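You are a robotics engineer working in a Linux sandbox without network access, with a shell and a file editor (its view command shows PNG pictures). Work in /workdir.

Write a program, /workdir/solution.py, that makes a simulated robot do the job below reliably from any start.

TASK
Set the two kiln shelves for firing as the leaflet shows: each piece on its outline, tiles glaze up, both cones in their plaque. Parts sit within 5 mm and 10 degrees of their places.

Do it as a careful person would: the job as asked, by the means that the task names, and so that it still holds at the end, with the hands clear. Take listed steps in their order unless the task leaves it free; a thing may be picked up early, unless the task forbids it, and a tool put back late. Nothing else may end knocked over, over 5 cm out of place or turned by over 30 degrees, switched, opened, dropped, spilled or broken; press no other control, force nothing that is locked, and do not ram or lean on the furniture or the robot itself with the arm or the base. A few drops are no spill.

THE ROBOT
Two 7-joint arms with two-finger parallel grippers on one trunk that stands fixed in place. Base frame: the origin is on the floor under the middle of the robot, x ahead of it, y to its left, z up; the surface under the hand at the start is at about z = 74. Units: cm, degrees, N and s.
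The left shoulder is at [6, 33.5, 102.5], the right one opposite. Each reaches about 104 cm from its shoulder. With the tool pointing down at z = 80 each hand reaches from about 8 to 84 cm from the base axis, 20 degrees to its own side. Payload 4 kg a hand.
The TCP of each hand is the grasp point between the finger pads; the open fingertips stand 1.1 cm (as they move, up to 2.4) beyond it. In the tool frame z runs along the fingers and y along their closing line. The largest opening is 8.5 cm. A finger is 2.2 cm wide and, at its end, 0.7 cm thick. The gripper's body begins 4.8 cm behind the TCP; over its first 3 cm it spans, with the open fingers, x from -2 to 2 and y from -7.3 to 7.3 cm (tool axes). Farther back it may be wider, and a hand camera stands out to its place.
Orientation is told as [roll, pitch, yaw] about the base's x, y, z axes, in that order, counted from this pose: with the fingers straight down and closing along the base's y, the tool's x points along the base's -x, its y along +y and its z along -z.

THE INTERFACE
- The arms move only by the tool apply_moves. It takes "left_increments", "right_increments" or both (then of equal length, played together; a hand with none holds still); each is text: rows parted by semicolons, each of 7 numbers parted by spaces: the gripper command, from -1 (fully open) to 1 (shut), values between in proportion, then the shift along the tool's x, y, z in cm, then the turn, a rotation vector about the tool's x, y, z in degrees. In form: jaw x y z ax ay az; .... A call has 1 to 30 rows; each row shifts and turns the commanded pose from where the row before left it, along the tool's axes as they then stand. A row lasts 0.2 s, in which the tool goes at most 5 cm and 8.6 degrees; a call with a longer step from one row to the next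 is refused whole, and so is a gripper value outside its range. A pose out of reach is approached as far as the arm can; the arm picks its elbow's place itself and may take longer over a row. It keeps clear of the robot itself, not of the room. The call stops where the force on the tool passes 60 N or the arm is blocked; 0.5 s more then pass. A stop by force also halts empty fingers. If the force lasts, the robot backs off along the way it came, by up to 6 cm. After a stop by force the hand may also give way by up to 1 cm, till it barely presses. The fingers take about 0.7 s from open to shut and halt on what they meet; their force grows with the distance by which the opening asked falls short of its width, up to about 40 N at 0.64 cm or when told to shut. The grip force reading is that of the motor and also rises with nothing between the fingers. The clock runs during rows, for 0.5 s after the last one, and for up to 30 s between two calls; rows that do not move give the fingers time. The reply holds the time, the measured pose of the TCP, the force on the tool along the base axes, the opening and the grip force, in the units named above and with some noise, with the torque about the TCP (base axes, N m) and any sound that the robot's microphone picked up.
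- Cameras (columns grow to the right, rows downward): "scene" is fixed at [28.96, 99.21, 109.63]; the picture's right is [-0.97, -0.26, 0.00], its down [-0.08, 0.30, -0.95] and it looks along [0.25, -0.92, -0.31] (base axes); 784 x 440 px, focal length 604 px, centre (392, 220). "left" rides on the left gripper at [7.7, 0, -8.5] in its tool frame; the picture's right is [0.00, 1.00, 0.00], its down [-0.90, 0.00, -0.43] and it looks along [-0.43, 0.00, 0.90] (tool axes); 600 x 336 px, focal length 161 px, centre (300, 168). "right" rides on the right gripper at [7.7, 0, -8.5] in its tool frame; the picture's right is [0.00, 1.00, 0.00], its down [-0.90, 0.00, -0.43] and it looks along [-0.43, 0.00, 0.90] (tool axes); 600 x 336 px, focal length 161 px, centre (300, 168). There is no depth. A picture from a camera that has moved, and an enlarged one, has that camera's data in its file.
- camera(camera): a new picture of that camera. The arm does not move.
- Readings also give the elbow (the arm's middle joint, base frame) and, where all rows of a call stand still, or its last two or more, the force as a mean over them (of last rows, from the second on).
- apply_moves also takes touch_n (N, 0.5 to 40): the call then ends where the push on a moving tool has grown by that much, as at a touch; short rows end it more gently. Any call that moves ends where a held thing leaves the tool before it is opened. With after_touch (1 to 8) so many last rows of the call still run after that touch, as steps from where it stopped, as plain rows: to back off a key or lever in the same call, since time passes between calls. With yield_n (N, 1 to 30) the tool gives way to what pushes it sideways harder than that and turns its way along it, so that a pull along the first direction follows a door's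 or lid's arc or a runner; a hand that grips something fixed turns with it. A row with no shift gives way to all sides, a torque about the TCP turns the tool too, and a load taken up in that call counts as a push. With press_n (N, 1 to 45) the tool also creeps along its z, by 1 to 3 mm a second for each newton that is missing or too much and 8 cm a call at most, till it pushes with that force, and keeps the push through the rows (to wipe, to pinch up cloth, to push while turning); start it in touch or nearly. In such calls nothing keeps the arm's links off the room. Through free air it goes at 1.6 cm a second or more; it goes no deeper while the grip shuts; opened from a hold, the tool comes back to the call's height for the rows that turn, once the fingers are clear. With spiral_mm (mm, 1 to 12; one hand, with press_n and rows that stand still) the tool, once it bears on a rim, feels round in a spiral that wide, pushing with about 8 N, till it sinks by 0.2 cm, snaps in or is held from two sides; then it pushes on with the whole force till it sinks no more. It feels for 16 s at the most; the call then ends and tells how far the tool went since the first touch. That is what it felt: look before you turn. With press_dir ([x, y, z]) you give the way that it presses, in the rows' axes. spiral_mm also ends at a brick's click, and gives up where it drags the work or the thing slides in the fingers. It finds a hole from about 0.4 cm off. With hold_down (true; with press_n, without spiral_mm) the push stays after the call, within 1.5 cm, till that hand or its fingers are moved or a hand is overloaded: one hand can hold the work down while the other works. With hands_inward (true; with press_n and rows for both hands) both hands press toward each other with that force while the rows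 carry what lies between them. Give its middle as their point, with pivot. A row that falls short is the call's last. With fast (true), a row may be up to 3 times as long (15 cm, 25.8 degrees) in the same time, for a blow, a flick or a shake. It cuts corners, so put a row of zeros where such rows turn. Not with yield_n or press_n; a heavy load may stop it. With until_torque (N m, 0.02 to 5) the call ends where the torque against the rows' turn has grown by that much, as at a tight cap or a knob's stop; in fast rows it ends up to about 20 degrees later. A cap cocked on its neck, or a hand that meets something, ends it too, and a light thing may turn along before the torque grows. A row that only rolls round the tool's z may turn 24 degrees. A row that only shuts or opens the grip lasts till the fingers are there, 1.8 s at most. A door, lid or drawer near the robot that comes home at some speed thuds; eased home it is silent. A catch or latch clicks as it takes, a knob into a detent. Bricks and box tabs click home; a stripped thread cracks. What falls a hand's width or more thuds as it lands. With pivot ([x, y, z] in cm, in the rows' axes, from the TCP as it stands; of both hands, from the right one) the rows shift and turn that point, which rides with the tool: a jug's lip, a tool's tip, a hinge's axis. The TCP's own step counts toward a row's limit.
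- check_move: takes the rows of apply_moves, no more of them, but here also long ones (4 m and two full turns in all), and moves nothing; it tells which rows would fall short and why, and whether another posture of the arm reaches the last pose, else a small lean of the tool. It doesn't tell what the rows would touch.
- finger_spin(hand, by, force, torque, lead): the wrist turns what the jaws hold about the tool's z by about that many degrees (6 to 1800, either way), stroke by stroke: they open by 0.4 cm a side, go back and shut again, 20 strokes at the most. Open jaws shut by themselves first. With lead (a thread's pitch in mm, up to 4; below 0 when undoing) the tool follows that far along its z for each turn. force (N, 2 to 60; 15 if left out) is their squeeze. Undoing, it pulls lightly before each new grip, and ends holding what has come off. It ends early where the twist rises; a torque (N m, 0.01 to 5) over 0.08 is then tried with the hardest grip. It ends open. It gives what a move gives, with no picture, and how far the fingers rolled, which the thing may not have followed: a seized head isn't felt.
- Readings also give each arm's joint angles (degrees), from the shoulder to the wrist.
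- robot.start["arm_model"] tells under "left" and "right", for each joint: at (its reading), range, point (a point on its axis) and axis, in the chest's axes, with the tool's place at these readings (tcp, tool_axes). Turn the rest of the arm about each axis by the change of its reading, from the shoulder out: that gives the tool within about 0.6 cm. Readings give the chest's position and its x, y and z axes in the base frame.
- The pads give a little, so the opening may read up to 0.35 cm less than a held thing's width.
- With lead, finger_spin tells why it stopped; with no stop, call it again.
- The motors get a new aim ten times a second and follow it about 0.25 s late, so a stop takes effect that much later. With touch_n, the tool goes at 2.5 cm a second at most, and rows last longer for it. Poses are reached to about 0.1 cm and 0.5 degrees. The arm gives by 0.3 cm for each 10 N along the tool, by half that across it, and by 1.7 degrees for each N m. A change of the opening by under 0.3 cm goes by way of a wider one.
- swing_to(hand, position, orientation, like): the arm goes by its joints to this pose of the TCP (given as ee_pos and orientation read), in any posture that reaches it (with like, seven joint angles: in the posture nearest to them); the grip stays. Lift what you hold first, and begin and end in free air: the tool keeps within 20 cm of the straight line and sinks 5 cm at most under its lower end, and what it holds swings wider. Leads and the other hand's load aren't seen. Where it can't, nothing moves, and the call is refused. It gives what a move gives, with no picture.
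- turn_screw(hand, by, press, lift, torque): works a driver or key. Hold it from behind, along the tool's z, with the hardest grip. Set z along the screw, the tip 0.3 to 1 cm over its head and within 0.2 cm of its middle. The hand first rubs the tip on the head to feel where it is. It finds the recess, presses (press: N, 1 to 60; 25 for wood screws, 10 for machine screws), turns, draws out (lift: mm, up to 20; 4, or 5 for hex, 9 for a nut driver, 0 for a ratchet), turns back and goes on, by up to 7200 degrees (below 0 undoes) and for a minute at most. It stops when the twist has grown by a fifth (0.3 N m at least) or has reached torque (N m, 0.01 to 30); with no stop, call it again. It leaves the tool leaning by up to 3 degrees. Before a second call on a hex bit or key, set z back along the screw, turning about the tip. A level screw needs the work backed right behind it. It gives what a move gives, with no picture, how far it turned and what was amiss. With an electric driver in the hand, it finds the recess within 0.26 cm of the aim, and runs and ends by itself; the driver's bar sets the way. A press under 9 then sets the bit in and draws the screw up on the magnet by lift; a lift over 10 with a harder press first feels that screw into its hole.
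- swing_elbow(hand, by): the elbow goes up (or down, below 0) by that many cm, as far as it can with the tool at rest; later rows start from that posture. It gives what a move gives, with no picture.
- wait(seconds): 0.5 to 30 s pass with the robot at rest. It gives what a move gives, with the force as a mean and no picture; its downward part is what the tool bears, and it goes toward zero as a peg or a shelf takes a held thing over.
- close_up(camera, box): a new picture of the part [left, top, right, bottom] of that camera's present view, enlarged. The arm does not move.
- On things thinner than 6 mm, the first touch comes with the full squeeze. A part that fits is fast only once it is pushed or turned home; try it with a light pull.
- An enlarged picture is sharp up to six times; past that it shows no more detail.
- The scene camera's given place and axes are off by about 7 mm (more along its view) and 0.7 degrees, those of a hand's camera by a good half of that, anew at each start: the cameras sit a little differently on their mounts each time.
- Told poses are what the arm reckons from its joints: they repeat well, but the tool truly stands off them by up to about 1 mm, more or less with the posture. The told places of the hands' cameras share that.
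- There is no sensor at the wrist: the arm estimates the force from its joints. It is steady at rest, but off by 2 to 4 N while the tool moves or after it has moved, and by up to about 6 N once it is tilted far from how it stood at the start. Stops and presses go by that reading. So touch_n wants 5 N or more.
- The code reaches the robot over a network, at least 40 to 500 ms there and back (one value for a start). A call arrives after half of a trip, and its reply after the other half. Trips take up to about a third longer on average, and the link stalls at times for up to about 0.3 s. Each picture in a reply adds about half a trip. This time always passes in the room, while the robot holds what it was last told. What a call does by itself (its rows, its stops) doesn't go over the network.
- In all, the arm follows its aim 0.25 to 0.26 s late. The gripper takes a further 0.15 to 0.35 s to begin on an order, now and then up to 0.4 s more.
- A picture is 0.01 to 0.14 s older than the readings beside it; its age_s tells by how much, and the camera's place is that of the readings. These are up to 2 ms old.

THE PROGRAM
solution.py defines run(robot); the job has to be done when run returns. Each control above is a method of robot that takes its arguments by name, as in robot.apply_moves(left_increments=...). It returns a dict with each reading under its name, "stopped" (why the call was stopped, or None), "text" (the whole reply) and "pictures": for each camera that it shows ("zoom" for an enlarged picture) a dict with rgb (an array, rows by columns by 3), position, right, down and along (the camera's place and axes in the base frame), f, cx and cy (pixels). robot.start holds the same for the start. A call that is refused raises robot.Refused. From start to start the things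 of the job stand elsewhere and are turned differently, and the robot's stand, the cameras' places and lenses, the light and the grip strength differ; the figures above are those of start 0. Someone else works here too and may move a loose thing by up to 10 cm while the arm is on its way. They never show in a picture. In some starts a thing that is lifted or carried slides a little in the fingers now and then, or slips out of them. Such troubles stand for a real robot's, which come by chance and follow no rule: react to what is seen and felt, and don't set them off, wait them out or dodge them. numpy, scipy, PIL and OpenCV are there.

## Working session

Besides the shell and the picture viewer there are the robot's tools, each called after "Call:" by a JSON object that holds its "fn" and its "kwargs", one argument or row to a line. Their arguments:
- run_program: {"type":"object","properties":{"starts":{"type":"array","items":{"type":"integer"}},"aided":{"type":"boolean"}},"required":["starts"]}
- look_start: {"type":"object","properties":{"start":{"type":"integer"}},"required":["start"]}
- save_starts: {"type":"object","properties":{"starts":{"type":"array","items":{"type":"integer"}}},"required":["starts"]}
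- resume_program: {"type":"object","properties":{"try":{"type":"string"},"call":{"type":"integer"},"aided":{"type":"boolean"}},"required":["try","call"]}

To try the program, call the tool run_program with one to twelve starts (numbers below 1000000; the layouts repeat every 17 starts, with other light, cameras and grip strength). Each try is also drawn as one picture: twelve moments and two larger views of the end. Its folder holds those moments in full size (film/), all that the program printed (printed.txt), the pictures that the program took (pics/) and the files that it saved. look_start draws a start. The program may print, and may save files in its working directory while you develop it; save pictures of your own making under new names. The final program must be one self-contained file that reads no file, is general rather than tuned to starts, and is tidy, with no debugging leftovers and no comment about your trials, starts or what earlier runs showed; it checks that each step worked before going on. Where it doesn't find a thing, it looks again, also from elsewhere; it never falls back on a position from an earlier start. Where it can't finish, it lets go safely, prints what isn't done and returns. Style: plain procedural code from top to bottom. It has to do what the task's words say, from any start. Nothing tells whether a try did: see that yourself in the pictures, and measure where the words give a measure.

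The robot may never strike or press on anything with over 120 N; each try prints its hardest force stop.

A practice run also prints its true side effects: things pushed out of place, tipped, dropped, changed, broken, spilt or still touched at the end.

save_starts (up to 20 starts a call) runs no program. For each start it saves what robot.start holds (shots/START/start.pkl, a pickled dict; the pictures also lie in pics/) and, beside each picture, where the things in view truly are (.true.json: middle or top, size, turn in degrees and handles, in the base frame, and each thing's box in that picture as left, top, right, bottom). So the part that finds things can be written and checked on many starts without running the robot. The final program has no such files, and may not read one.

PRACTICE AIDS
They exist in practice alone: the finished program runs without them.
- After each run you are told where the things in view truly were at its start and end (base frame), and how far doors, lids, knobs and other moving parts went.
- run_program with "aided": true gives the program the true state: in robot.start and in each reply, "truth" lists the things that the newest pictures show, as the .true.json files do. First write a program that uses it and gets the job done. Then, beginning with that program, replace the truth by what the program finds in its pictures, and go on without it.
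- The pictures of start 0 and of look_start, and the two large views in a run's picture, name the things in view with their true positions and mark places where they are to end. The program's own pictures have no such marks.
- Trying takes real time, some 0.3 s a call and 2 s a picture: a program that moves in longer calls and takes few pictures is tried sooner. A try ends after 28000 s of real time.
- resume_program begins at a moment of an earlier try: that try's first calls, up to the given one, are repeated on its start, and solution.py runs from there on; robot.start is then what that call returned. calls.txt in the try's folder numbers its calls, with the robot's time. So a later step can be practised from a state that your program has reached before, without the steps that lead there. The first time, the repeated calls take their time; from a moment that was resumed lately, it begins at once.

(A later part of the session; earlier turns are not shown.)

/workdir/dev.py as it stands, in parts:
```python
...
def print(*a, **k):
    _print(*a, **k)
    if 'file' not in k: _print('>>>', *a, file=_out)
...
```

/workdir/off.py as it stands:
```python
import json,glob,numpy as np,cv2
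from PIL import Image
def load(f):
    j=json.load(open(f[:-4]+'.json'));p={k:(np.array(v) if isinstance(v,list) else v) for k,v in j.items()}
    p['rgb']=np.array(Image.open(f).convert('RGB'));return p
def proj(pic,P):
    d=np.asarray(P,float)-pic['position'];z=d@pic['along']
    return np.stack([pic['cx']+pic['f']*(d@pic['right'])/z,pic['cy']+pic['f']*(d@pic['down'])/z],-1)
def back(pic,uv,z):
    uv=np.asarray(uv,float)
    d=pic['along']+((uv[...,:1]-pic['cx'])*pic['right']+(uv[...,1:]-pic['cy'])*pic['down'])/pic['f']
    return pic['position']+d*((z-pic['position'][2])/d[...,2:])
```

View /workdir/runs/044_start60/film.png

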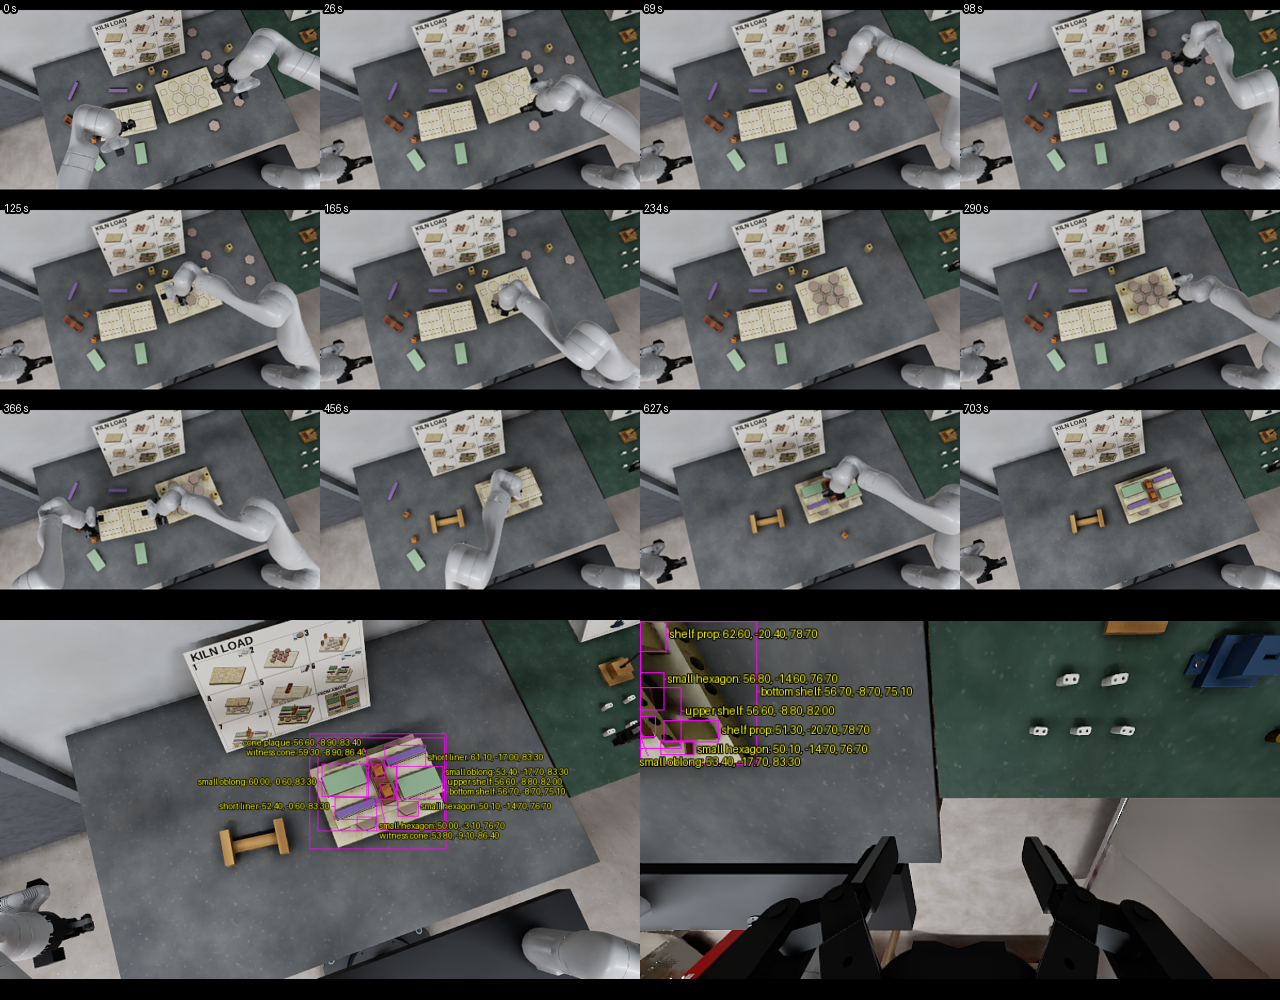

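```bash
cd /workdir; sed -n 615,650p runs/044_start60/log.txt | cut -c1-190; echo ...; sed -n 700,890p runs/044_start60/log.txt | cut -c1-170; cat offl.py
```

```text
    measure upper shelf [56.68 -8.92 81.25] [0.01 0.05 0.84]
    seat oblong 0 [0.05 0.02]
  plan 0.01s oblong 1 ('left', [40.5, 46.5, 74.0], [0.3, 0.0, 2.4, 0.0, -12.0, 0.0], 1.4, [53.3, -17.3, 82.8], np.float64(12.4), [])
  plan 0.01s oblong 1 ('left', [40.5, 46.5, 74.0], [0.3, 0.0, 2.4, 0.0, -12.0, 0.0], 1.4, [53.3, -17.3, 82.8], np.float64(12.4), [])
328 apply_moves  514.9 right n19 [44.93, -62.0, 97.9] [-0.2, 0.1, 179.8] gap 5.71 F[-0.1, 1.3, -1.7] j[-34, 27, 4, 84, -2, 69, 39]  
329 apply_moves  517.9 left n9 [40.98, 46.68, 82.84] [0.0, -12.1, -161.7] gap 6.47 F[0.6, 0.2, -2.2] j[-9, 35, 17, 106, -11, 53, 14]  
330 camera left   
    measure cone [50.4  44.68 73.97] [0.06 0.18 0.95]
    measure oblong [40.61 46.57 73.97] [0.07 0.13 1.  ]
331 close_up left   
    measure oblong [40.56 46.53 73.97] [0.06 0.07 0.86]
  plan 0.01s oblong 1 ('left', [40.6, 46.5, 74.0], [0.3, 0.0, 2.4, 0.0, -12.0, 0.0], 1.4, [53.3, -17.3, 82.8], np.float64(9.0), [])
332 apply_moves  521.9 left n6 [40.97, 46.66, 76.37] [-0.1, -12.0, -161.7] gap 6.47 F[0.3, 0.4, -1.0] j[-11, 42, 15, 108, -13, 43, 15]  
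333 apply_moves  523.5 left n3 [40.98, 46.66, 76.38] [-0.1, -12.0, -161.7] gap 5.08 F[0.2, 0.9, -0.5] j[-11, 42, 15, 108, -13, 43, 15]  
334 apply_moves  528.3 left n20 [53.11, -17.03, 87.01] [0.2, -12.0, -89.1] gap 5.08 F[1.3, 0.2, -1.8] j[53, 56, 27, 55, -34, 68, -118]  
335 close_up left   
    in hand oblong [-0.15  0.    0.02  0.    0.15  0.16] 1.0 1.95
336 camera left   
    measure upper shelf [56.75 -8.78 81.25] [0.15 0.03 0.87]
337 apply_moves  529.4 left n2 [53.18, -16.7, 86.39] [0.2, -12.0, -89.0] gap 5.08 F[0.8, 0.0, -1.9] j[53, 56, 27, 56, -34, 67, -118]  
338 apply_moves  531.0 left n5 [53.4, -16.83, 85.19] [-0.3, -12.2, -88.4] gap 5.08 F[-1.3, 0.0, -1.1] j[53, 57, 26, 56, -34, 66, -118]  
    lowered to [ 0.07 -0.1   0.03]
339 apply_moves  532.4 left n3 [53.4, -16.82, 85.2] [-0.3, -12.2, -88.4] gap 5.71 F[-0.3, 0.5, -1.7] j[53, 57, 26, 56, -34, 66, -118]  
340 apply_moves  533.5 left n3 [53.42, -16.77, 91.66] [-0.3, -12.2, -88.4] gap 5.71 F[0.4, -0.2, -1.3] j[52, 54, 27, 50, -33, 74, -121]  
341 camera left   
    measure oblong [ 53.47 -17.23  82.75] [0.16 0.02 0.89]
342 close_up left   
    measure oblong [ 53.36 -17.2   82.75] [0.11 0.36 0.98]
    measure upper shelf [56.77 -8.81 81.25] [0.03 0.03 0.96]
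    seat oblong 1 [0.05 0.4 ]
  plan 0.02s cone 2 ('left', [64.1, 45.0, 74.0], [0.4, -0.0, 3.7, 180.0, 12.0, 0.0], 1.4, [59.7, -8.7, 83.3], np.float64(9.1), [])
  plan 0.02s cone 2 ('left', [64.1, 45.0, 74.0], [0.4, -0.0, 3.7, 180.0, 12.0, 0.0], 1.4, [59.7, -8.7, 83.3], np.float64(9.1), [])
343 apply_moves  540.0 left n24 [63.73, 45.28, 83.85] [0.2, 12.2, 137.8] gap 3.65 F[0.8, -0.5, -0.7] j[-20, 45, -4, 80, -10, 49, 66]  
344 camera left   
345 close_up left   
    cone turns [np.float64(1.0), np.float64(0.29), np.float64(0.73), np.float64(0.28)]
...
369 apply_moves  585.8 left n28 [45.06, 62.07, 97.9] [0.3, -0.1, 179.7] gap 2.81 F[-0.1, 1.0, -1.9] j[-25, 28, 18, 84, -9, 70, 45]  
370 apply_moves  589.6 right n16 [52.19, -7.23, 99.81] [0.1, 12.0, 160.9] gap 8.53 F[2.2, -0.8, -1.1] j[32, 27, -4, 81, 13, 65, -59]  
371 camera right   
372 close_up right   
373 apply_moves  593.9 right n17 [55.2, -13.33, 99.85] [0.0, 11.7, -109.1] gap 8.53 F[1.8, 1.4, -0.5] j[-3, 31, -32, 80, 8, 65, 44]  
374 camera right   
375 close_up right   
    inspect plaque 0 0.59 False [0.41 0.19]
    inspect liner 0 0.77 False [0.17 0.52]
    inspect liner 1 0.65 False [0.32 0.11]
    inspect oblong 0 0.93 False [0.07 0.03]
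    inspect oblong 1 0.93 False [0.18 0.3 ]
    inspect cone 0 0.9 False [0.08 0.08]
    inspect cone 1 0.98 False [0.03 0.07]
  plan 0.16s plaque 1 ('right', [57.1, -8.8, 82.8], [-2.0, 0.0, 2.5, 0.0, -0.0, 0.0], 0.6, [56.7, -8.9, 82.8], np.float64(71.7), ['cone', 'cone'])
  plan 0.16s plaque 1 ('right', [57.1, -8.8, 82.8], [-2.0, 0.0, 2.5, 0.0, -0.0, 0.0], 0.6, [56.7, -8.9, 82.8], np.float64(71.7), ['cone', 'cone'])
376 apply_moves  598.0 right n11 [52.61, -11.03, 94.31] [-0.2, 12.1, -154.0] gap 8.53 F[1.0, 1.6, -1.0] j[14, 26, -16, 95, 10, 48, -7]  
377 camera right   
378 close_up right   
    measure plaque [57.01 -8.88 82.75] [0.09 0.17 0.97]
    measure upper shelf [56.66 -8.96 81.25] [0.04 0.09 0.77]
    seat plaque 0 [0.36 0.45]
  plan 0.16s plaque 1 ('right', [57.0, -8.9, 82.8], [-2.0, 0.0, 2.5, 0.0, -0.0, 0.0], 0.6, [56.7, -9.0, 82.8], np.float64(71.7), ['cone', 'cone'])
  plan 0.15s plaque 1 ('right', [57.0, -8.9, 82.8], [-2.0, 0.0, 2.5, 0.0, -0.0, 0.0], 0.6, [56.7, -9.0, 82.8], np.float64(71.7), ['cone', 'cone'])
  plan 0.18s cone 1 ('right', [59.8, -8.8, 83.3], [0.0, -0.0, 3.5, 180.0, -0.0, 0.0], 1.4, [34.0, -9.0, 74.0], np.float64(6.2), [])
379 apply_moves  601.9 right n8 [59.82, -8.78, 93.21] [0.0, 0.1, -179.0] gap 3.68 F[0.2, -0.3, -1.2] j[20, 44, -8, 63, 6, 74, -27]  
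380 camera right   
    cone [65.  -2.9 76.2] [0.99 0.98 0.32 0.  ]
    cone [ 65.1 -14.   76.2] [1.   0.99 0.31 0.  ]
381 close_up right   
    cone turns [np.float64(0.95), np.float64(0.37), np.float64(0.72), np.float64(0.43)]
    measure cone [59.76 -8.8  83.27] [0.   0.   0.95]
  plan 0.19s cone 1 ('right', [59.8, -8.8, 83.3], [0.0, -0.0, 3.5, 180.0, -0.0, 0.0], 1.4, [34.0, -9.0, 74.0], np.float64(3.0), [])
382 apply_moves  606.3 right n6 [59.72, -8.84, 86.66] [0.0, 0.1, -179.0] gap 3.68 F[-0.7, -1.6, -0.6] j[20, 47, -7, 69, 6, 64, -27]  
383 apply_moves  607.9 right n3 [59.72, -8.84, 86.68] [0.0, 0.1, -179.0] gap 2.20 F[-0.3, -1.7, 0.2] j[20, 47, -8, 69, 6, 64, -27]  
384 apply_moves  611.9 right n17 [33.93, -9.01, 79.31] [0.0, -0.1, -150.1] gap 2.20 F[1.5, 2.1, -1.3] j[32, 33, -12, 120, 14, 28, -24]  
385 close_up right   
    in hand cone [ 0.03  0.02  0.   -0.03 -0.03  0.08] 0.97 1.84
386 apply_moves  613.0 right n2 [33.97, -9.01, 78.65] [0.0, -0.2, -150.1] gap 2.20 F[0.5, 2.3, 0.4] j[32, 34, -12, 120, 14, 27, -24]  
387 apply_moves  614.6 right n5 [34.03, -8.98, 77.42] [0.0, -0.1, -149.6] gap 2.20 F[0.9, 0.4, -0.5] j[32, 36, -11, 121, 15, 25, -25]  
    lowered to [ 0.04  0.03 -0.03]
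388 apply_moves  616.1 right n3 [34.03, -8.98, 77.42] [0.0, -0.1, -149.6] gap 2.81 F[0.8, 0.1, -0.5] j[32, 36, -11, 121, 15, 25, -25]  
389 apply_moves  617.3 right n3 [33.97, -9.04, 83.96] [0.0, 0.1, -149.6] gap 2.81 F[-0.4, 0.7, -0.6] j[28, 27, -17, 118, 13, 37, -23]  
390 camera right   
    measure cone [34.11 -9.02 73.97] [0.11 0.14 0.97]
391 close_up right   
    cone turns [np.float64(1.0), np.float64(0.23), np.float64(0.81), np.float64(0.24)]
    measure cone [34.1  -9.03 73.97] [0.   0.01 1.  ]
  plan 0.13s plaque 1 ('right', [57.0, -8.9, 82.8], [-2.0, 0.0, 2.5, 0.0, -0.0, 0.0], 0.6, [56.7, -9.0, 82.8], np.float64(42.1), ['cone'])
  plan 0.13s plaque 1 ('right', [57.0, -8.9, 82.8], [-2.0, 0.0, 2.5, 0.0, -0.0, 0.0], 0.6, [56.7, -9.0, 82.8], np.float64(42.1), ['cone'])
  plan 0.21s cone 1 ('right', [54.3, -8.9, 83.3], [0.0, -0.0, 3.5, 180.0, -0.0, 0.0], 1.4, [34.0, 9.0, 74.0], np.float64(5.1), [])
392 apply_moves  620.6 right n10 [54.28, -8.94, 93.32] [0.0, 0.2, -179.1] gap 3.60 F[0.7, -0.3, -1.5] j[22, 37, -9, 76, 6, 67, -30]  
393 camera right   
    cone [64.3 -3.2 76.2] [0.36 1.   0.26 0.  ]
    cone [ 64.8 -13.9  76.2] [0.37 0.98 0.4  0.  ]
394 close_up right   
    cone turns [np.float64(0.99), np.float64(0.38), np.float64(0.78), np.float64(0.38)]
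    measure cone [54.2  -8.93 83.27] [0.   0.02 0.99]
  plan 0.20s cone 1 ('right', [54.2, -8.9, 83.3], [0.0, -0.0, 3.5, 180.0, -0.0, 0.0], 1.4, [34.0, 9.0, 74.0], np.float64(1.6), [])
395 apply_moves  625.0 right n6 [54.2, -8.97, 86.7] [0.0, 0.2, -179.0] gap 3.60 F[0.2, 0.1, -2.2] j[22, 41, -8, 82, 6, 58, -30]  
396 apply_moves  626.8 right n3 [54.21, -8.93, 86.83] [0.0, 0.2, -179.0] gap 2.20 F[0.8, 0.9, -0.8] j[22, 41, -8, 82, 6, 58, -30]  
397 apply_moves  630.3 right n14 [34.01, 9.05, 79.27] [-0.1, 0.1, -120.2] gap 2.20 F[0.9, 0.1, -0.9] j[43, 46, -21, 93, 21, 46, -14]  
398 close_up right   
    gain 0.05
    in hand cone [ 0.1   0.02  0.03  0.04 -0.06 -0.1 ] 0.91 1.67
399 apply_moves  632.0 right n2 [33.99, 8.99, 78.68] [-0.1, 0.1, -120.3] gap 2.20 F[0.3, 0.8, -0.2] j[43, 46, -21, 93, 22, 45, -14]  
400 apply_moves  633.5 right n5 [33.99, 8.89, 77.54] [-0.1, 0.2, -120.3] gap 2.20 F[1.4, 1.2, -1.0] j[44, 47, -20, 94, 22, 43, -14]  
    lowered to [ 0.02 -0.06  0.07]
401 apply_moves  635.1 right n3 [33.99, 8.89, 77.54] [-0.1, 0.2, -119.8] gap 2.81 F[0.0, 1.8, -0.7] j[44, 47, -21, 94, 22, 43, -14]  
402 apply_moves  636.3 right n3 [33.95, 8.97, 84.04] [-0.1, 0.2, -119.8] gap 2.81 F[0.8, 1.1, -1.9] j[42, 41, -23, 91, 19, 52, -12]  
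403 camera right   
    measure cone [34.    8.9  73.97] [0.1  0.97 0.9 ]
    plaque [-13.8  17.2  74. ] [1.   0.91 0.08 0.3 ]
    plaque [-10.8  14.2  74. ] [1.   0.73 0.25 0.4 ]
404 close_up right   
    cone turns [np.float64(0.97), np.float64(0.33), np.float64(0.79), np.float64(0.25)]
    measure cone [34.    8.89 73.97] [0.   0.02 0.97]
  plan 0.06s plaque 1 ('right', [57.0, -8.9, 82.8], [-2.0, 0.0, 2.5, 0.0, -0.0, 0.0], 0.6, [56.7, -9.0, 82.8], np.float64(12.2), [])
  plan 0.05s plaque 1 ('right', [57.0, -8.9, 82.8], [-2.0, 0.0, 2.5, 0.0, -0.0, 0.0], 0.6, [56.7, -9.0, 82.8], np.float64(12.2), [])
405 apply_moves  640.0 right n13 [55.04, -8.9, 91.75] [0.3, -0.1, -179.1] gap 4.81 F[0.1, 1.7, -0.1] j[22, 39, -8, 76, 6, 66, -30]  
406 camera right   
    cone [64.7 -3.6 76.2] [0.56 0.98 0.37 0.  ]
    cone [ 64.5 -14.   76.2] [0.42 1.   0.3  0.  ]
407 close_up right   
    measure plaque [56.95 -8.95 82.75] [0.09 0.36 0.93]
  plan 0.04s plaque 1 ('right', [56.9, -9.0, 82.8], [-2.0, 0.0, 2.5, 0.0, -0.0, 0.0], 0.6, [56.7, -9.0, 82.8], np.float64(9.3), [])
408 apply_moves  644.2 right n6 [54.97, -8.97, 85.23] [-0.1, 0.1, -179.0] gap 4.00 F[1.1, 0.2, 0.5] j[22, 43, -8, 81, 6, 56, -30]  
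409 apply_moves  645.9 right n3 [54.97, -8.98, 85.25] [-0.1, 0.1, -179.0] gap 3.39 F[0.5, 0.6, 0.7] j[22, 43, -8, 81, 6, 56, -30]  
410 apply_moves  647.5 right n5 [54.64, -9.0, 87.04] [0.2, 0.0, -178.6] gap 3.39 F[0.3, 1.0, -0.9] j[22, 41, -8, 80, 6, 59, -29]  
411 close_up right   
    in hand plaque [ 0.04  0.01 -0.03  0.   -0.04 -0.2 ] 0.92 1.75
412 camera right   
    measure upper shelf [56.63 -8.96 81.25] [0.03 0.05 0.96]
413 apply_moves  648.6 right n2 [54.58, -8.97, 86.37] [0.2, 0.0, -179.0] gap 3.39 F[0.9, 0.8, -0.1] j[22, 42, -8, 81, 6, 58, -30]  
414 apply_moves  650.2 right n5 [54.63, -9.0, 85.25] [-0.2, 0.1, -179.1] gap 3.39 F[0.8, -0.2, -1.4] j[22, 42, -8, 82, 6, 56, -30]  
    lowered to [ 0.02 -0.    0.07]
415 apply_moves  651.6 right n3 [54.63, -9.0, 85.26] [-0.2, 0.1, -179.1] gap 4.03 F[0.0, 1.1, -0.7] j[22, 42, -8, 82, 6, 56, -30]  
416 apply_moves  652.8 right n3 [54.58, -9.05, 91.78] [-0.3, 0.2, -179.1] gap 4.03 F[1.6, 0.0, -1.0] j[22, 38, -8, 77, 5, 65, -29]  
417 camera right   
    measure plaque [56.64 -9.05 82.75] [0.09 0.21 0.7 ]
    cone [64.7 -3.6 76.2] [0.52 0.95 0.37 0.  ]
    cone [ 64.8 -13.9  76.2] [0.47 0.98 0.42 0.  ]
418 close_up right   
    measure plaque [56.6  -9.04 82.75] [0.04 0.22 0.92]
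    measure upper shelf [56.66 -8.94 81.25] [0.04 0.01 0.81]
    seat plaque 0 [0.11 0.02]
  plan 0.04s liner 1 ('right', [60.7, -17.2, 82.8], [0.0, 0.0, 2.6, 0.0, -0.0, 0.0], 1.4, [61.0, -17.1, 82.8], np.float64(4.5), [])
  plan 0.04s liner 1 ('right', [60.7, -17.2, 82.8], [0.0, 0.0, 2.6, 0.0, -0.0, 0.0], 1.4, [61.0, -17.1, 82.8], np.float64(4.5), [])
419 apply_moves  655.4 right n7 [56.02, -18.69, 94.31] [-0.1, 12.1, -163.4] gap 8.53 F[1.7, 0.8, 0.5] j[6, 27, -13, 94, 8, 48, -6]  
420 camera right   
    cone [ 64.7 -14.6  76.2] [0.23 1.   0.12 0.  ]
421 close_up right   
    measure liner [ 60.95 -17.13  82.75] [0.24 0.28 1.  ]
    measure upper shelf [56.67 -9.   81.25] [0.06 0.03 0.81]
    seat liner 1 [0.1  0.33]
  plan 0.02s cone 2 ('right', [34.1, -9.0, 74.0], [0.0, -0.0, 3.5, 180.0, -0.0, 0.0], 1.4, [59.4, -9.0, 83.3], np.float64(4.9), [])
  plan 0.02s cone 2 ('right', [34.1, -9.0, 74.0], [0.0, -0.0, 3.5, 180.0, -0.0, 0.0], 1.4, [59.4, -9.0, 83.3], np.float64(4.9), [])
422 apply_moves  659.3 right n11 [34.07, -9.04, 83.92] [0.1, 0.0, -150.4] gap 3.65 F[2.7, 0.0, 0.3] j[28, 27, -17, 118, 13, 37, -24]  
423 camera right   
424 close_up right   
    cone turns [np.float64(1.0), np.float64(0.25), np.float64(0.81), np.float64(0.29)]
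    measure cone [34.09 -9.01 73.97] [0. 0. 1.]
  plan 0.02s cone 1 ('right', [34.1, -9.0, 74.0], [0.0, -0.0, 3.5, 180.0, -0.0, 0.0], 1.4, [59.4, -9.0, 83.3], np.float64(1.4), [])
425 apply_moves  663.3 right n6 [34.09, -9.05, 77.38] [0.0, 0.0, -150.5] gap 3.65 F[1.3, 0.5, -1.3] j[31, 36, -12, 120, 17, 25, -27]  
426 apply_moves  665.0 right n3 [34.1, -9.04, 77.4] [0.0, 0.0, -150.5] gap 2.20 F[1.4, 0.0, -0.8] j[31, 36, -12, 121, 17, 25, -27]  
427 apply_moves  668.1 right n12 [59.45, -9.04, 88.53] [0.0, 0.1, -178.7] gap 2.20 F[1.6, 0.9, -0.8] j[19, 46, -9, 69, 7, 66, -28]  
428 close_up right   
    in hand cone [-0.01  0.03 -0.01  0.02  0.02 -0.05] 0.9 1.72
    measure plaque [56.57 -9.05 82.75] [0.06 0.11 0.91]
429 apply_moves  669.1 right n2 [59.34, -9.03, 87.95] [0.0, 0.1, -178.7] gap 2.20 F[2.1, -0.2, -1.1] j[19, 46, -9, 69, 7, 65, -28]  
430 apply_moves  670.8 right n5 [59.36, -8.93, 86.77] [0.0, 0.1, -179.2] gap 2.20 F[1.0, 0.9, -0.5] j[20, 47, -9, 70, 7, 64, -28]  
    lowered to [-0.01  0.06  0.03]
431 apply_moves  672.1 right n3 [59.36, -8.93, 86.78] [0.0, 0.1, -179.2] gap 2.81 F[0.6, 1.0, -0.2] j[20, 47, -9, 70, 7, 64, -28]  
432 apply_moves  673.3 right n3 [59.4, -8.96, 93.24] [0.0, -0.1, -179.2] gap 2.81 F[1.4, 1.4, 0.2] j[20, 43, -9, 64, 7, 73, -28]  
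433 camera right   
    measure cone [59.37 -9.01 83.27] [0.01 1.14 0.96]
    cone [64.9 -3.5 76.2] [1.   0.99 0.29 0.  ]
    cone [ 65.3 -14.2  76.2] [1.   0.94 0.34 0.  ]
434 close_up right   
    cone turns [np.float64(0.99), np.float64(0.39), np.float64(0.77), np.float64(0.51)]
    measure cone [59.36 -9.01 83.27] [0.   0.   0.99]
    measure plaque [56.63 -9.06 82.75] [0.07 0.12 0.6 ]
    seat cone 0 [0.07 0.47]
  plan 0.01s cone 1 ('right', [34.0, 8.9, 74.0], [0.0, -0.0, 3.5, 180.0, -0.0, 0.0], 1.4, [53.8, -9.1, 83.3], np.float64(5.0), [])
  plan 0.01s cone 1 ('right', [34.0, 8.9, 74.0], [0.0, -0.0, 3.5, 180.0, -0.0, 0.0], 1.4, [53.8, -9.1, 83.3], np.float64(5.0), [])
435 apply_moves  677.0 right n13 [33.93, 8.92, 83.97] [0.0, -0.1, -119.7] gap 3.60 F[1.2, 1.1, -0.5] j[42, 42, -24, 91, 20, 52, -12]  
436 camera right   
437 close_up right   
    cone turns [np.float64(0.96), np.float64(0.32), np.float64(0.78), np.float64(0.25)]
    measure cone [34.01  8.93 73.97] [0.   0.   0.96]
  plan 0.01s cone 1 ('right', [34.0, 8.9, 74.0], [0.0, -0.0, 3.5, 180.0, -0.0, 0.0], 1.4, [53.8, -9.1, 83.3], np.float64(1.4), [])
438 apply_moves  681.0 right n6 [34.0, 8.93, 77.48] [0.0, -0.1, -119.7] gap 3.60 F[0.7, 0.1, 1.3] j[43, 48, -21, 93, 22, 44, -14]  
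439 apply_moves  682.7 right n3 [34.01, 8.94, 77.49] [0.0, -0.1, -119.7] gap 2.20 F[0.8, 0.1, 1.0] j[43, 48, -21, 93, 22, 44, -14]  
440 apply_moves  686.2 right n14 [53.86, -9.11, 88.51] [0.0, 0.1, -179.0] gap 2.20 F[0.7, 0.1, 0.5] j[22, 39, -8, 81, 6, 60, -30]  
441 close_up right   
    in hand cone [ 0.06  0.02  0.02  0.02  0.03 -0.02] 0.96 1.72
    measure plaque [56.62 -9.05 82.75] [0.02 0.   0.84]
442 apply_moves  687.3 right n2 [53.86, -9.11, 87.92] [0.0, 0.1, -179.0] gap 2.20 F[0.7, 0.6, -0.6] j[22, 40, -8, 82, 6, 59, -30]  
443 apply_moves  688.9 right n5 [53.8, -9.08, 86.79] [-0.1, 0.0, -179.0] gap 2.20 F[2.9, 1.3, 1.5] j[22, 40, -8, 83, 6, 57, -30]  
    lowered to [0.   0.02 0.03]
444 apply_moves  690.2 right n3 [53.77, -9.11, 86.78] [-0.2, -0.4, -179.0] gap 2.81 F[2.2, 2.2, 0.8] j[21, 41, -8, 82, 6, 58, -30]  
445 apply_moves  691.4 right n3 [53.74, -9.02, 93.29] [0.1, -0.3, -179.0] gap 2.81 F[1.1, -0.3, -1.8] j[22, 36, -9, 77, 5, 67, -30]  
446 camera right   
    measure cone [53.79 -9.15 83.27] [0.06 1.04 0.93]
    cone [ 64.5 -14.5  76.2] [0.25 1.   0.5  0.  ]
    cone [64.3 -4.  76.2] [0.28 0.98 0.57 0.  ]
447 close_up right   
    cone turns [np.float64(0.97), np.float64(0.43), np.float64(0.78), np.float64(0.42)]
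    measure cone [53.77 -9.15 83.27] [0.   0.02 0.97]
    measure plaque [56.59 -9.   82.75] [0.06 0.21 0.6 ]
    seat cone 1 [0.11 0.13]
448 apply_moves  694.3 right n9 [52.12, -7.43, 99.96] [0.0, 12.1, 160.8] gap 8.53 F[0.3, -0.8, -0.1] j[34, 27, -1, 82, 11, 65, -58]  
449 camera right   
450 close_up right   
451 apply_moves  698.5 right n17 [55.1, -13.52, 99.85] [0.1, 12.1, -109.2] gap 8.53 F[1.1, 0.3, -1.3] j[-3, 30, -30, 81, 6, 64, 46]  
452 camera right   
453 close_up right   
    inspect plaque 0 0.71 False [0.12 0.14]
    inspect liner 0 0.76 False [0.14 0.22]
    inspect liner 1 0.73 False [0.1  0.53]
    inspect oblong 0 0.91 False [0.07 0.03]
    inspect oblong 1 0.79 False [0.13 0.11]
    inspect cone 0 0.91 False [0.06 0.32]
    inspect cone 1 0.94 False [0.06 0.5 ]
THINGS bottom shelf [56.7 -8.8 74. ] 90; leaflet [80.1  5.  74. ] 0; upper shelf [56.7 -8.9 81.3] 91 s0; wall [80.1  5.  74. ] 0; stand [53.9 25.9 74. ] 83; hexagon [53.3
454 apply_moves  703.1 right n15 [44.87, -62.0, 98.04] [0.1, 0.0, 179.8] gap 8.53 F[2.2, 0.9, -1.1] j[-39, 27, -3, 84, 2, 69, 35]  
>>> Both shelves are set.
THINGS bottom shelf [56.7 -8.8 74. ] 90; leaflet [80.1  5.  74. ] 0; upper shelf [56.7 -8.9 81.3] 91 s0; wall [80.1  5.  74. ] 0; stand [53.9 25.9 74. ] 83; hexagon [53.3
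real 841.5526766777039 cpu 44.418990403
import re,glob,json,pickle,sys,time
exec(''.join(open(f).read() for f in sorted(glob.glob('/workdir/src/p*.py'))))
from off import load
from PIL import Image
np.set_printoptions(suppress=True,linewidth=200)
def fview(f,hand=None,gap=8.5,pic=None):
    p=pic or load(f);hand=hand or ('left' if 'left' in f else 'right')
    T=np.eye(4);T[:3]=np.c_[Rotation.from_matrix(np.c_[p['right'],p['down'],p['along']]).as_matrix(),p['position']]
    for h,a in ARMS.items(): a['at']=T@inv(CAMERA) if h==hand else pose(0,SIDE[h]*200,200);a['gap']=gap
    v=make_view(hand,p);v['rgb']=p['rgb'];return v
COL={'hexagon':(255,120,200),'prop':(255,255,0),'cone':(255,128,0),'plaque':(160,40,20),'liner':(140,60,255),'oblong':(0,220,0)}
def draw(v,things=None,scale=1.5,masks=False):
    im=(v['rgb'] if 'rgb' in v else v['image'].astype(np.uint8)).copy()
    if masks:
        im//=3
        im[v['colours']['table']]=(40,40,90);im[v['colours']['pale']]=(200,200,200)
        for k,c in COL.items(): im[v['colours'][k]]=c
    im=cv2.resize(im,None,fx=scale,fy=scale,interpolation=cv2.INTER_NEAREST if masks else cv2.INTER_CUBIC)
    for t in (THINGS if things is None else things):
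        f=FORMS[t['kind']];T=t['T']
        P=carry(T,f['points']) if len(f['points']) else carry(T,dots(ring(f['solids'][0]['corners'][:4]),0.5)[0])
        if len(f['points']): P=P[~hidden(eye(v)[:3,3],P,placed(T,f['solids']),-0.02)]
        P=P[in_sight(v,P)]
        for p in project(v,P): cv2.circle(im,tuple((((p+.5)*scale-.5)*16).astype(int)),10,(0,255,255) if t.get('lost') else (255,0,0),-1,cv2.LINE_AA,4)
    return im
def sheet(ims,cols=2,out='my/m.png'):
    ims=list(ims)+[np.zeros_like(ims[0])]*(-len(ims)%cols)
    Image.fromarray(np.vstack([np.hstack(ims[i:i+cols]) for i in range(0,len(ims),cols)])).save(out)
def show():
    for t in THINGS: print(t['kind'],t['T'][:3,3].round(1),round(bearing(t['T'][:,0])),'LOST' if t.get('lost') else '',end='; ')
    print()
def state(d,n):
    s=pickle.load(open(f'{d}/st{n:03d}.pkl','rb'));THINGS.clear();TABLE.update(s['TABLE'])
    for h in SIDE: ARMS[h].update(s['ARMS'][h])
    for t in s['THINGS']: remember(t.pop('kind'),t.pop('T'),**t)
    num=lambda q:int(re.findall(r'\d+',q.split('/')[-1])[0]);sts=sorted(map(num,glob.glob(f'{d}/st*.pkl')))
    f=sorted([q for q in glob.glob(f'{d}/pics/*.png') if '/000_' not in q],key=num)[sts.index(n)-len(sts)];p=load(f);v=make_view(s['hand'],p);v['rgb']=p['rgb'];return v
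def crop(v,things,P,w=150,size=600,masks=False):
    k=size/w;im=draw(v,things,k,masks);u,r=(project(v,np.array(P))*k).astype(int)
    im=np.pad(im,((size,size),(size,size),(0,0)));h=size//2
    return im[r+size-h:r+size+h,u+size-h:u+size+h]
def load_pose(arm,kind):
    c=arm['load'][0]['corners'];f=FORMS[kind]['solids'][0]['corners'];k=min(len(c),len(f));c=c[:k];f=f[:k]
    R=Rotation.align_vectors(c-c.mean(0),f-f.mean(0))[0].as_matrix();Gi=np.eye(4);Gi[:3,:3]=R;Gi[:3,3]=c.mean(0)-R@f.mean(0)
    return arm['at']@Gi
def dots8(segments,spacing):
    P=[a+(b-a)*(k+1)/9 for a,b in segments for k in range(8)];W=[(b-a)/norm(b-a) for a,b in segments for k in range(8)]
    return np.array(P).reshape(-1,3),np.array(W).reshape(-1,3)
def pfit(items,fn,p0,sp,reaches=(.25,.2,.12,.1,.08),ps=(.2,.2,.03,3)):
    """items: (view,T,screens); every view gets its own small offset"""
    global dots
    old=dots;dots=dots8
    p0=np.array(p0,float);n=len(p0);x=np.zeros(n+4*len(items))
    P=lambda y,i:items[i][1]@pose(*y[n+4*i:n+4*i+4])
    for reach in reaches:
        f=fn(*(p0+x[:n]));found=[find_edges(it[0],f,P(x,i),reach,it[2]) for i,it in enumerate(items)]
        w=np.concatenate([e['weight'] for e in found if e])
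        def res(y):
            f=fn(*(p0+y[:n]));return np.concatenate([misses([{**e,'points':f['points'][e['seen']]}],P(y,i)) for i,e in enumerate(found) if e])
        x=solve(res,w,x,list(sp)+list(ps)*len(items),reach/2)
    r=res(x);print(fn.__name__,(p0+x[:n]).round(3),'med',np.median(abs(r[w>.5])).round(3),'\n',x[n:].reshape(-1,4).round(2).tolist())
    dots=old
def topview(extra=(),title='',k=4):
    im=np.full((100*k,130*k,3),255,np.uint8);px=lambda c:np.int32(np.c_[(65-c[:,1])*k,(100-c[:,0])*k])
    for t in THINGS:
        for s in t['solids']: cv2.polylines(im,[cv2.convexHull(px(s['corners']))],True,{**COL,'prop':(160,160,0)}.get(t['kind'],(0,0,0)),1,cv2.LINE_AA)
    for s in extra: cv2.polylines(im,[cv2.convexHull(px(s['corners']))],True,(0,0,255),1,cv2.LINE_AA)
    for h in SIDE: cv2.circle(im,tuple(px(shoulder(h)[None])[0]),5,(0,0,0))
    cv2.putText(im,title,(10,25),0,.8,(0,0,0));im[-1]=0;im[:,-1]=0;return im
```

```bash
cd /workdir; cat src/p4_see.py; cat src/p9_run.py; cat src/dev.py 2>/dev/null || cat dev.py
```

```text
# ---------------------------------------------------------------- pictures, and fitting forms to their edges

def make_view(hand, picture):
    arm, told = ARMS[hand], np.eye(4)
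    axes = np.c_[picture["right"], picture["down"], picture["along"]]
    told[:3] = np.c_[Rotation.from_matrix(axes).as_matrix(), picture["position"]]
    arm["at"] = told @ inv(arm.setdefault("camera", inv(arm["at"]) @ told))
    hands = [s for a in ARMS.values() for s in hand_at(a["at"], a["gap"])[:-1 if a is arm else None]]
    return {"hand": hand, "told": told, "hands": hands, "f": picture["f"],
            "centre": np.array([picture["cx"], picture["cy"]]) - 0.5,
            "image": cv2.GaussianBlur(np.asarray(picture["rgb"], np.float32), (0, 0), 0.9)}


def look(robot, hand):
    return make_view(hand, robot.camera(camera=hand)["pictures"][hand])


def look_closely(robot, hand, solids):
    """An enlarged picture of these solids."""
    whole = {**ARMS[hand]["first view"], "told": ARMS[hand]["at"] @ ARMS[hand]["camera"]}
    size = np.array(whole["image"].shape[1::-1])
    uv = project(whole, np.vstack([s["corners"] for s in solids])).clip(0, size)
    half = size / 2 * np.clip(((np.ptp(uv, axis=0) + 30) / size).max(), 0.3, 1)
    middle = np.clip((uv.min(axis=0) + uv.max(axis=0)) / 2, half, size - half)
    box = [int(round(v)) for v in (*(middle - half), *(middle + half))]
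    return make_view(hand, robot.close_up(camera=hand, box=box)["pictures"]["zoom"])


def eye(view):
    return view["told"] @ ARMS[view["hand"]]["mount"]


def project(view, points):
    local = carry(inv(eye(view)), points)
    return view["centre"] + view["f"] * local[..., :2] / np.maximum(local[..., 2:], 0.1)


def cast(view, pixel, z):
    """Where the ray through this pixel meets the level z."""
    E = eye(view)
    ray = E[:3, :3] @ np.r_[(pixel - view["centre"]) / view["f"], 1]
    return E[:3, 3] + ray * (z - E[2, 3]) / min(ray[2], -0.02)


def sample(image, pixels):
    flat = pixels.reshape(-1, pixels.shape[-2], 2).astype(np.float32)
    values = cv2.remap(image, flat, None, cv2.INTER_LINEAR, borderMode=cv2.BORDER_REPLICATE)
    return values.reshape(pixels.shape[:-1] + image.shape[2:])


def hidden(origin, points, solids, grow):
    """Which points lie behind the solids, grown by that much, as seen from the origin."""
    planes = np.vstack([s["planes"] for s in solids])
    firsts = np.cumsum([0] + [len(s["planes"]) for s in solids[:-1]])
    rate = (points - origin) @ planes[:, :3].T
    t = (grow - planes[:, :3] @ origin - planes[:, 3]) / np.where(np.abs(rate) < 1e-9, 1e-9, rate)
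    enter = np.maximum.reduceat(np.where(rate < 0, t, 0), firsts, axis=1)
    leave = np.minimum.reduceat(np.where(rate >= 0, t, 1), firsts, axis=1)
    return (np.maximum(enter, 0) < np.minimum(leave, 1)).any(axis=1)


def in_sight(view, points, screens=()):
    uv = project(view, points)
    inside = np.all((uv > 6) & (uv < np.array(view["image"].shape[1::-1]) - 7), axis=1)
    return inside & ~hidden(eye(view)[:3, 3], points, [*view["hands"], *screens], 0.08)


def find_edges(view, form, T, reach, screens=()):
    """For each visible edge point, the strongest edge or drawn line within `reach` cm across it."""
    points, origin = carry(T, form["points"]), eye(view)[:3, 3]
    tested = np.where(form["sort"][:, None] == "bevel", 2 * points - origin, points)
    seen = in_sight(view, points, screens) & ~hidden(origin, tested, placed(T, form["opaque"]), -0.01)
    if seen.sum() < 3:
        return None
    points = points[seen]
    uv = project(view, points)
    way = project(view, points + 0.01 * form["ways"][seen] @ T[:3, :3].T) - uv
    normal = way[:, ::-1] * [1, -1] / np.maximum(norm(way, axis=1, keepdims=True), 1e-9)
    scale = carry(inv(eye(view)), points)[:, 2] / view["f"]
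    span = np.maximum(reach / scale, 1.5)
    steps = np.arange(-np.ceil(span.max()) - 2, np.ceil(span.max()) + 2.1, 0.5)
    profile = sample(view["image"], uv[:, None] + normal[:, None] * steps[:, None])
    change, sort = profile[:, 4:-2] - profile[:, 2:-4], form["sort"][seen, None]
    edge_on = np.abs(((project(view, points + 0.7 * T[:3, 2]) - uv) * normal).sum(axis=1, keepdims=True)) < 2.5
    right_way = sort != np.where(change.sum(axis=2) > 0, "foot", "rim")
    step = norm(change, axis=2) * (edge_on | (T[2, 2] < 0.8) | right_way)
    line = (profile[:, 6:] + profile[:, :-6] - 2 * profile[:, 3:-3]).mean(axis=2)
    response = np.where(sort == "line", line, step)
    offsets, inner = steps[4:-4], response[:, 1:-1]
    peaks = (inner >= response[:, :-2]) & (inner > response[:, 2:]) & (np.abs(offsets) <= span[:, None])
    merit = peaks * np.sqrt(np.maximum(inner, 0)) * np.exp(-(offsets / span[:, None]) ** 2)
    best = merit.argmax(axis=1)
    a, b, c = (response[np.arange(len(best)), best + k] for k in range(3))
    offset = offsets[best] + 0.25 * np.clip((a - c) / np.minimum(a - 2 * b + c, -1e-6), -1, 1)
    return {"view": view, "points": form["points"][seen], "pixels": uv + normal * offset[:, None],
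            "normal": normal * scale[:, None], "weight": (merit.max(axis=1) > 0) * np.clip((b - 2) / 10, 0, 1)}


def misses(found, T):
    """How far, in cm, the form's edges at this pose lie from those found."""
    return np.concatenate([((project(e["view"], carry(T, e["points"])) - e["pixels"]) * e["normal"]).sum(axis=1)
                           for e in found])


def solve(residuals, weight, x, spread, noise):
    """Robust least squares, each unknown drawn toward zero according to its spread."""
    free = np.flatnonzero(spread)
    prior = 1 / np.asarray(spread, float)[free] ** 2
    for _ in range(2):
        r = residuals(x)
        J = np.array([(residuals(x + 0.01 * np.eye(len(x))[k]) - r) / 0.01 for k in free]).T
        w = weight / (1 + (r / noise) ** 2) / 0.1 ** 2
        x[free] -= np.linalg.solve(J.T @ (J * w[:, None]) + np.diag(prior), J.T @ (w * r) + prior * x[free])
    return x


LEVEL = (1, 1, 0, 0, 0, 15)


def refine(views, kind, T, screens=(), spread=LEVEL, frame=None, reaches=(0.45, 0.3, 0.2, 0.12, 0.1)):
    """Fit a pose to the edges, as far as `spread` frees each shift and turn along the frame's axes.

    Returns it with the share of the visible edge points that agree."""
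    frame = pose(*T[:3, 3]) if frame is None else frame
    start, x = inv(frame) @ T, np.zeros(6)
    for reach in reaches:
        found = [e for e in (find_edges(v, FORMS[kind], frame @ twist(x) @ start, reach, screens) for v in views) if e]
        if sum(len(e["weight"]) for e in found) < 12:
            return T, 0.0
        weight = np.concatenate([e["weight"] for e in found])
        x = solve(lambda y: misses(found, frame @ twist(y) @ start), weight, x, spread, reach / 2)
    T = frame @ twist(x) @ start
    allowed = np.maximum(0.075, 0.7 * np.concatenate([norm(e["normal"], axis=1) for e in found]))
    return T, np.mean((np.abs(misses(found, T)) < allowed) & (weight > 0.25))


def closeness(view, kind, T):
    """How exactly the form's edges at this pose lie on those of the picture, from 0 to 1."""
    edges = find_edges(view, FORMS[kind], T, 0.1)
    return np.mean((edges["weight"] > 0.25) / (1 + (misses([edges], T) / 0.04) ** 2)) if edges else 0.0


def refine_widely(views, kind, T, spread, screens=()):
    """The best of the fits begun at this pose and round about it."""
    best = T, 0.0
    for x, y in product((0, 1.1, -1.1), repeat=2):
        fit = refine(views, kind, T @ pose(x, y), screens, spread, reaches=(1, 0.7, 0.4, 0.2, 0.1))
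        best = max(best, fit, key=lambda fit: fit[1])
        if best[1] > 0.88:
            break
    return best


def refine_finely(views, kind, T, screens=()):
    """A level fit that does not rest on a wrong edge close beside the right one."""
    best = refine(views, kind, T, screens)
    turn = np.degrees(0.2 / radius_of(kind))
    for _ in range(2):
        around = best[0]
        for x, y, yaw in np.vstack([np.eye(3), -np.eye(3)]) * [0.2, 0.2, turn] if 0.3 < best[1] < 0.96 else ():
            fit = refine(views, kind, around @ pose(x, y, 0, yaw), screens, reaches=(0.12, 0.1, 0.1))
            best = fit if fit[1] > best[1] + 0.01 else best
        if best[0] is around:
            break
    return best


def fit_mount(views, shelf, height_spread):
    """Fit how the camera really sits on its hand, and the shelf's pose. Tells whether all the views then agree."""
    arm, kind, start, x = ARMS[views[0]["hand"]], shelf["kind"], shelf["T"], np.zeros(10)

    def apply(y):
        arm["mount"] = twist(y[:6])
        return start @ pose(*y[6:])

    poses = [refine_widely([view], kind, apply(x), (1, 1, 1, 1, 1, 3))[0] for view in views]
    for reach, noise in ((0.15, 2), (0.3, 0.15), (0.2, 0.1), (0.12, 0.06), (0.1, 0.05)):
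        found = [e for e in (find_edges(view, FORMS[kind], T, reach) for view, T in zip(views, poses)) if e]
        weight = np.concatenate([e["weight"] for e in found])
        x = solve(lambda y: misses(found, apply(y)), weight, x, [0.5] * 3 + [0.6] * 3 + [5, 5, height_spread, 5], noise)
        poses = [apply(x)] * len(views)
    set_pose(shelf, poses[0])
    fits = [refine([view], kind, shelf["T"]) for view in views]
    LOG.append(("mount", x.round(2), [(apart(T, shelf["T"])[0].round(2), share.round(2)) for T, share in fits]))
    return all(share > 0.7 and apart(T, shelf["T"])[0] < 0.25 for T, share in fits)


# ---------------------------------------------------------------- the job

def load_shelf(robot, name, steps):
    """Seat the kinds of pieces step by step, until a last look finds them all in place."""
    kinds, shifts = [kind for step in steps for kind in step], [8, -8, 0, 8]
    for _ in range(4 * len(seats_of(kinds)) + 20):
        if not shelves_in_place(robot):
            break
        step = next((step for step in steps if empty_seats(step)), None)
        doubted = [piece for kind in kinds for piece in all_of(kind) if piece["lost"] and piece["seat"] is not None]
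        if doubted:
            review(robot, doubted[0], doubted[0]["seat"])
        elif any(piece["astray"] and set_right(robot, piece) for piece in list(THINGS)):
            continue
        elif not step:
            if all(piece["inspected"] for kind in kinds for piece in all_of(kind) if piece["seat"] is not None):
                return True
            inspect(robot, the(name), kinds)
        elif not fill_next(robot, step):
            if not shifts:
                break
            search(robot, step, shifts.pop(0))
    return False


def run(robot):
    take_readings(robot.start)
    for hand, arm in ARMS.items():
        arm["aim"] = arm["at"]
        arm["first view"] = make_view(hand, robot.start["pictures"][hand])
    done = (survey(robot) and load_shelf(robot, "bottom shelf", [["hexagon"], ["prop"]]) and set_upper_shelf(robot)
            and load_shelf(robot, "upper shelf", [["plaque"], ["liner", "oblong"], ["cone"]]))
    for hand in SIDE:
        park(robot, hand)
    undone = ", ".join(kind for kind, _ in empty_seats(SEATS)) or "none, but the last check was not finished"
    print("Both shelves are set." if done else f"Not done. Parts not in place: {undone}.")


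# ================= development wrapper
import pickle, time, traceback, copy
_out = open('log.txt', 'w')
def _p(*a):
    print(*a, file=_out); _out.flush()
class _Log:
    def append(self, x): _p('   ', *x)
LOG = _Log()
_N = [0]
_CAP = 900
_INJECT = 0
import os
_RNG = np.random.default_rng(int(os.getcwd().split('start')[-1]) if 'start' in os.getcwd() else 0)
def _inject(kw):
    for h in SIDE:
        rows = kw.get(h + '_increments', '').split(';')
        if ARMS[h]['load'] and len(rows) > 9 and 'touch_n' not in kw and ARMS[h]['aim'][2, 3] < 82 and _RNG.random() < _INJECT:
            k = _RNG.integers(2, min(10, len(rows) - 6)); jaw = max(-1, 1 - 2 * (ARMS[h]['gap'] + 1.0) / FULL_GAP)
            for i in range(k, k + 4): rows[i] = ' '.join(['%.3f' % jaw] + rows[i].split()[1:])
            kw[h + '_increments'] = ';'.join(rows); _p('INJECTED DROP at row', k, 'of', len(rows))
class _Robot:
    def __init__(s, r): s.r = r; s.start = r.start; s.Refused = r.Refused
    def __getattr__(s, k):
        def f(**kw):
            _N[0] += 1
            if _N[0] > _CAP: raise SystemExit('call cap')
            if k in ('camera', 'close_up'):
                pickle.dump(dict(ARMS={h: {q: v for q, v in a.items() if q != 'first view'} for h, a in ARMS.items()}, TABLE=TABLE, hand=kw['camera'],
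                                 THINGS=[{q: v for q, v in t.items() if q not in ('solids', 'bulk')} for t in THINGS]), open('st%03d.pkl' % _N[0], 'wb'))
            if k == 'apply_moves': _inject(kw)
            r = getattr(s.r, k)(**kw)
            extra = [l for l in r['text'].split('\n') if not l.startswith(('left_', 'right_', 'chest', 'clock')) and 'allow' not in l] if k not in ('camera', 'close_up') else ''
            hs = [h for h in SIDE if h + '_increments' in kw and k == 'apply_moves']
            _p(_N[0], k, kw.get('camera', ''), r.get('clock', ''), *['%s n%d %s %s gap %.2f F%s j%s' % (h, kw[h + '_increments'].count(';') + 1, r[h + '_ee_pos'], r[h + '_orientation'], r[h + '_finger_gap'], r[h + '_contact_force'], [round(q) for q in r[h + '_joint angles']]) for h in hs], r['stopped'] or '', extra or '')
            if r.get('truth'): pickle.dump(r['truth'], open('tr%03d.pkl' % _N[0], 'wb'))
            return r
        return f
_print = print
def print(*a, **k):
    _print(*a, **k)
    if 'file' not in k: _print('>>>', *a, file=_out)
def _show():
    _p('THINGS', '; '.join('%s %s %d%s%s' % (t['kind'], t['T'][:3, 3].round(1), bearing(t['T'][:, 0]), ' LOST' * bool(t['lost']) + (' ASTRAY %d' % tilt_of(t['T'])) * bool(t['astray']), '' if t['seat'] is None else ' s%d' % t['seat']) for t in THINGS))
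def _trace(name, after=None):
    g = globals()[name]
    def f(*a, **k):
        t = time.process_time(); r = g(*a, **k)
        if after: after(r, a, time.process_time() - t)
        return r
    globals()[name] = f
_trace('best_plan', lambda r, a, t: _p('  plan %.2fs' % t, a[0][0]['kind'], len(a[0]), r and (r['hand'], r['piece']['T'][:3, 3].round(1).tolist(), tool_numbers(r['grip']['G']).round(1).tolist(), r['opening'], r['goal'][:3, 3].round(1).tolist(), round(r['cost'], 1), [b['kind'] for b in r['blockers']])))
_trace('survey', lambda r, a, t: (_show(), _p('mounts', [untwist(m['mount']).round(2) for m in ARMS.values()], TABLE)))
_trace('plan_shelf', lambda r, a, t: _p('  shelf plan %.2fs' % t, r and (r['name'], round(r['cost'], 1), [(r[h]['side'], r[h]['gap'], tool_numbers(r[h]['G']).round(1).tolist(), [b['kind'] for b in r[h]['blockers']]) for h in SIDE])))
_trace('plan_tow', lambda r, a, t: _p('  rake plan %.2fs' % t, r and (r['hand'], tool_numbers(r['start']).round(1).tolist(), r['pull'].round(1).tolist(), round(r['gap'], 1), r['shut'], round(r['cost'], 1), [b['kind'] for b in r['blockers']])))
_trace('plan_handover', lambda r, a, t: r and _p('  handover plan %.2fs' % t, r['hand'], tool_numbers(r['grip']['G']).round(1).tolist(), tool_numbers(r['taken']['G']).round(1).tolist(), round(r['cost'], 1), [b['kind'] for b in r['blockers']]))
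_trace('load_shelf', lambda r, a, t: _show())
_run = run
def run(robot):
    t = time.time()
    try: _run(_Robot(robot))
    finally:
        _show(); _p('real', time.time() - t, 'cpu', time.process_time())
def _resume(robot, folder, n):
    s = pickle.load(open(f'/workdir/runs/{folder}/st{n:03d}.pkl', 'rb')); TABLE.update(s['TABLE'])
    for h in SIDE:
        ARMS[h].update(s['ARMS'][h]); ARMS[h]['first view'] = {'hand': h, 'f': s.get('f', {}).get(h, 161), 'centre': np.array([299.5, 167.5]), 'image': np.zeros((336, 600, 3))}
    for t in s['THINGS']: remember(t.pop('kind'), t.pop('T'), **t)
```

```bash
cd /workdir; python3 - <<'E'
import pickle,glob,re
fs=sorted(glob.glob('runs/044_start60/tr*.pkl'))
last=None
t=pickle.load(open(fs[-1],'rb'));print(type(t), t[0] if isinstance(t,list) else t)
for f in fs:
    n=int(f[-7:-4])
    if n<330: continue
    t=pickle.load(open(f,'rb'))
    o=[(q.get('name'),q.get('middle'),q.get('turn')) for q in t if 'oblong' in q.get('name','') and q['middle'][1]<-10]
    if o and o!=last: print(n,o);last=o
E
```

```text
<class 'list'> {'name': 'bottom shelf', 'centre': [56.7, -8.7, 75.1], 'size': [30.0, 22.0, 2.2], 'yaw': -89.0, 'tilt': 0, 'foot_top_z': [74.0, 76.2]}Traceback (most recent call last):
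  File "<stdin>", line 9, in <module>
KeyError: 'middle'
```

```bash
cd /workdir; python3 - <<'E'
import pickle,glob,re
fs=sorted(glob.glob('runs/044_start60/tr*.pkl'))
last=None
for f in fs:
    n=int(f[-7:-4])
    if n<330: continue
    t=pickle.load(open(f,'rb'))
    o=[(q.get('name'),q.get('centre'),q.get('yaw')) for q in t if ('oblong' in q.get('name','') and q['centre'][1]<-10) or 'upper' in q['name']]
    if len(o)>1 and o!=last: print(n,o);last=o
E
```

```text
334 [('upper shelf', [56.6, -8.8, 82.0], -89.0), ('small oblong', [53.1, -17.5, 85.2], -89.0)]
337 [('upper shelf', [56.6, -8.8, 82.0], -89.0), ('small oblong', [53.2, -17.2, 84.6], -89.0)]
338 [('upper shelf', [56.6, -8.8, 82.0], -89.0), ('small oblong', [53.4, -17.3, 83.4], -89.0)]
339 [('upper shelf', [56.6, -8.8, 82.0], -89.0), ('small oblong', [53.4, -17.3, 83.3], -88.0)]
```

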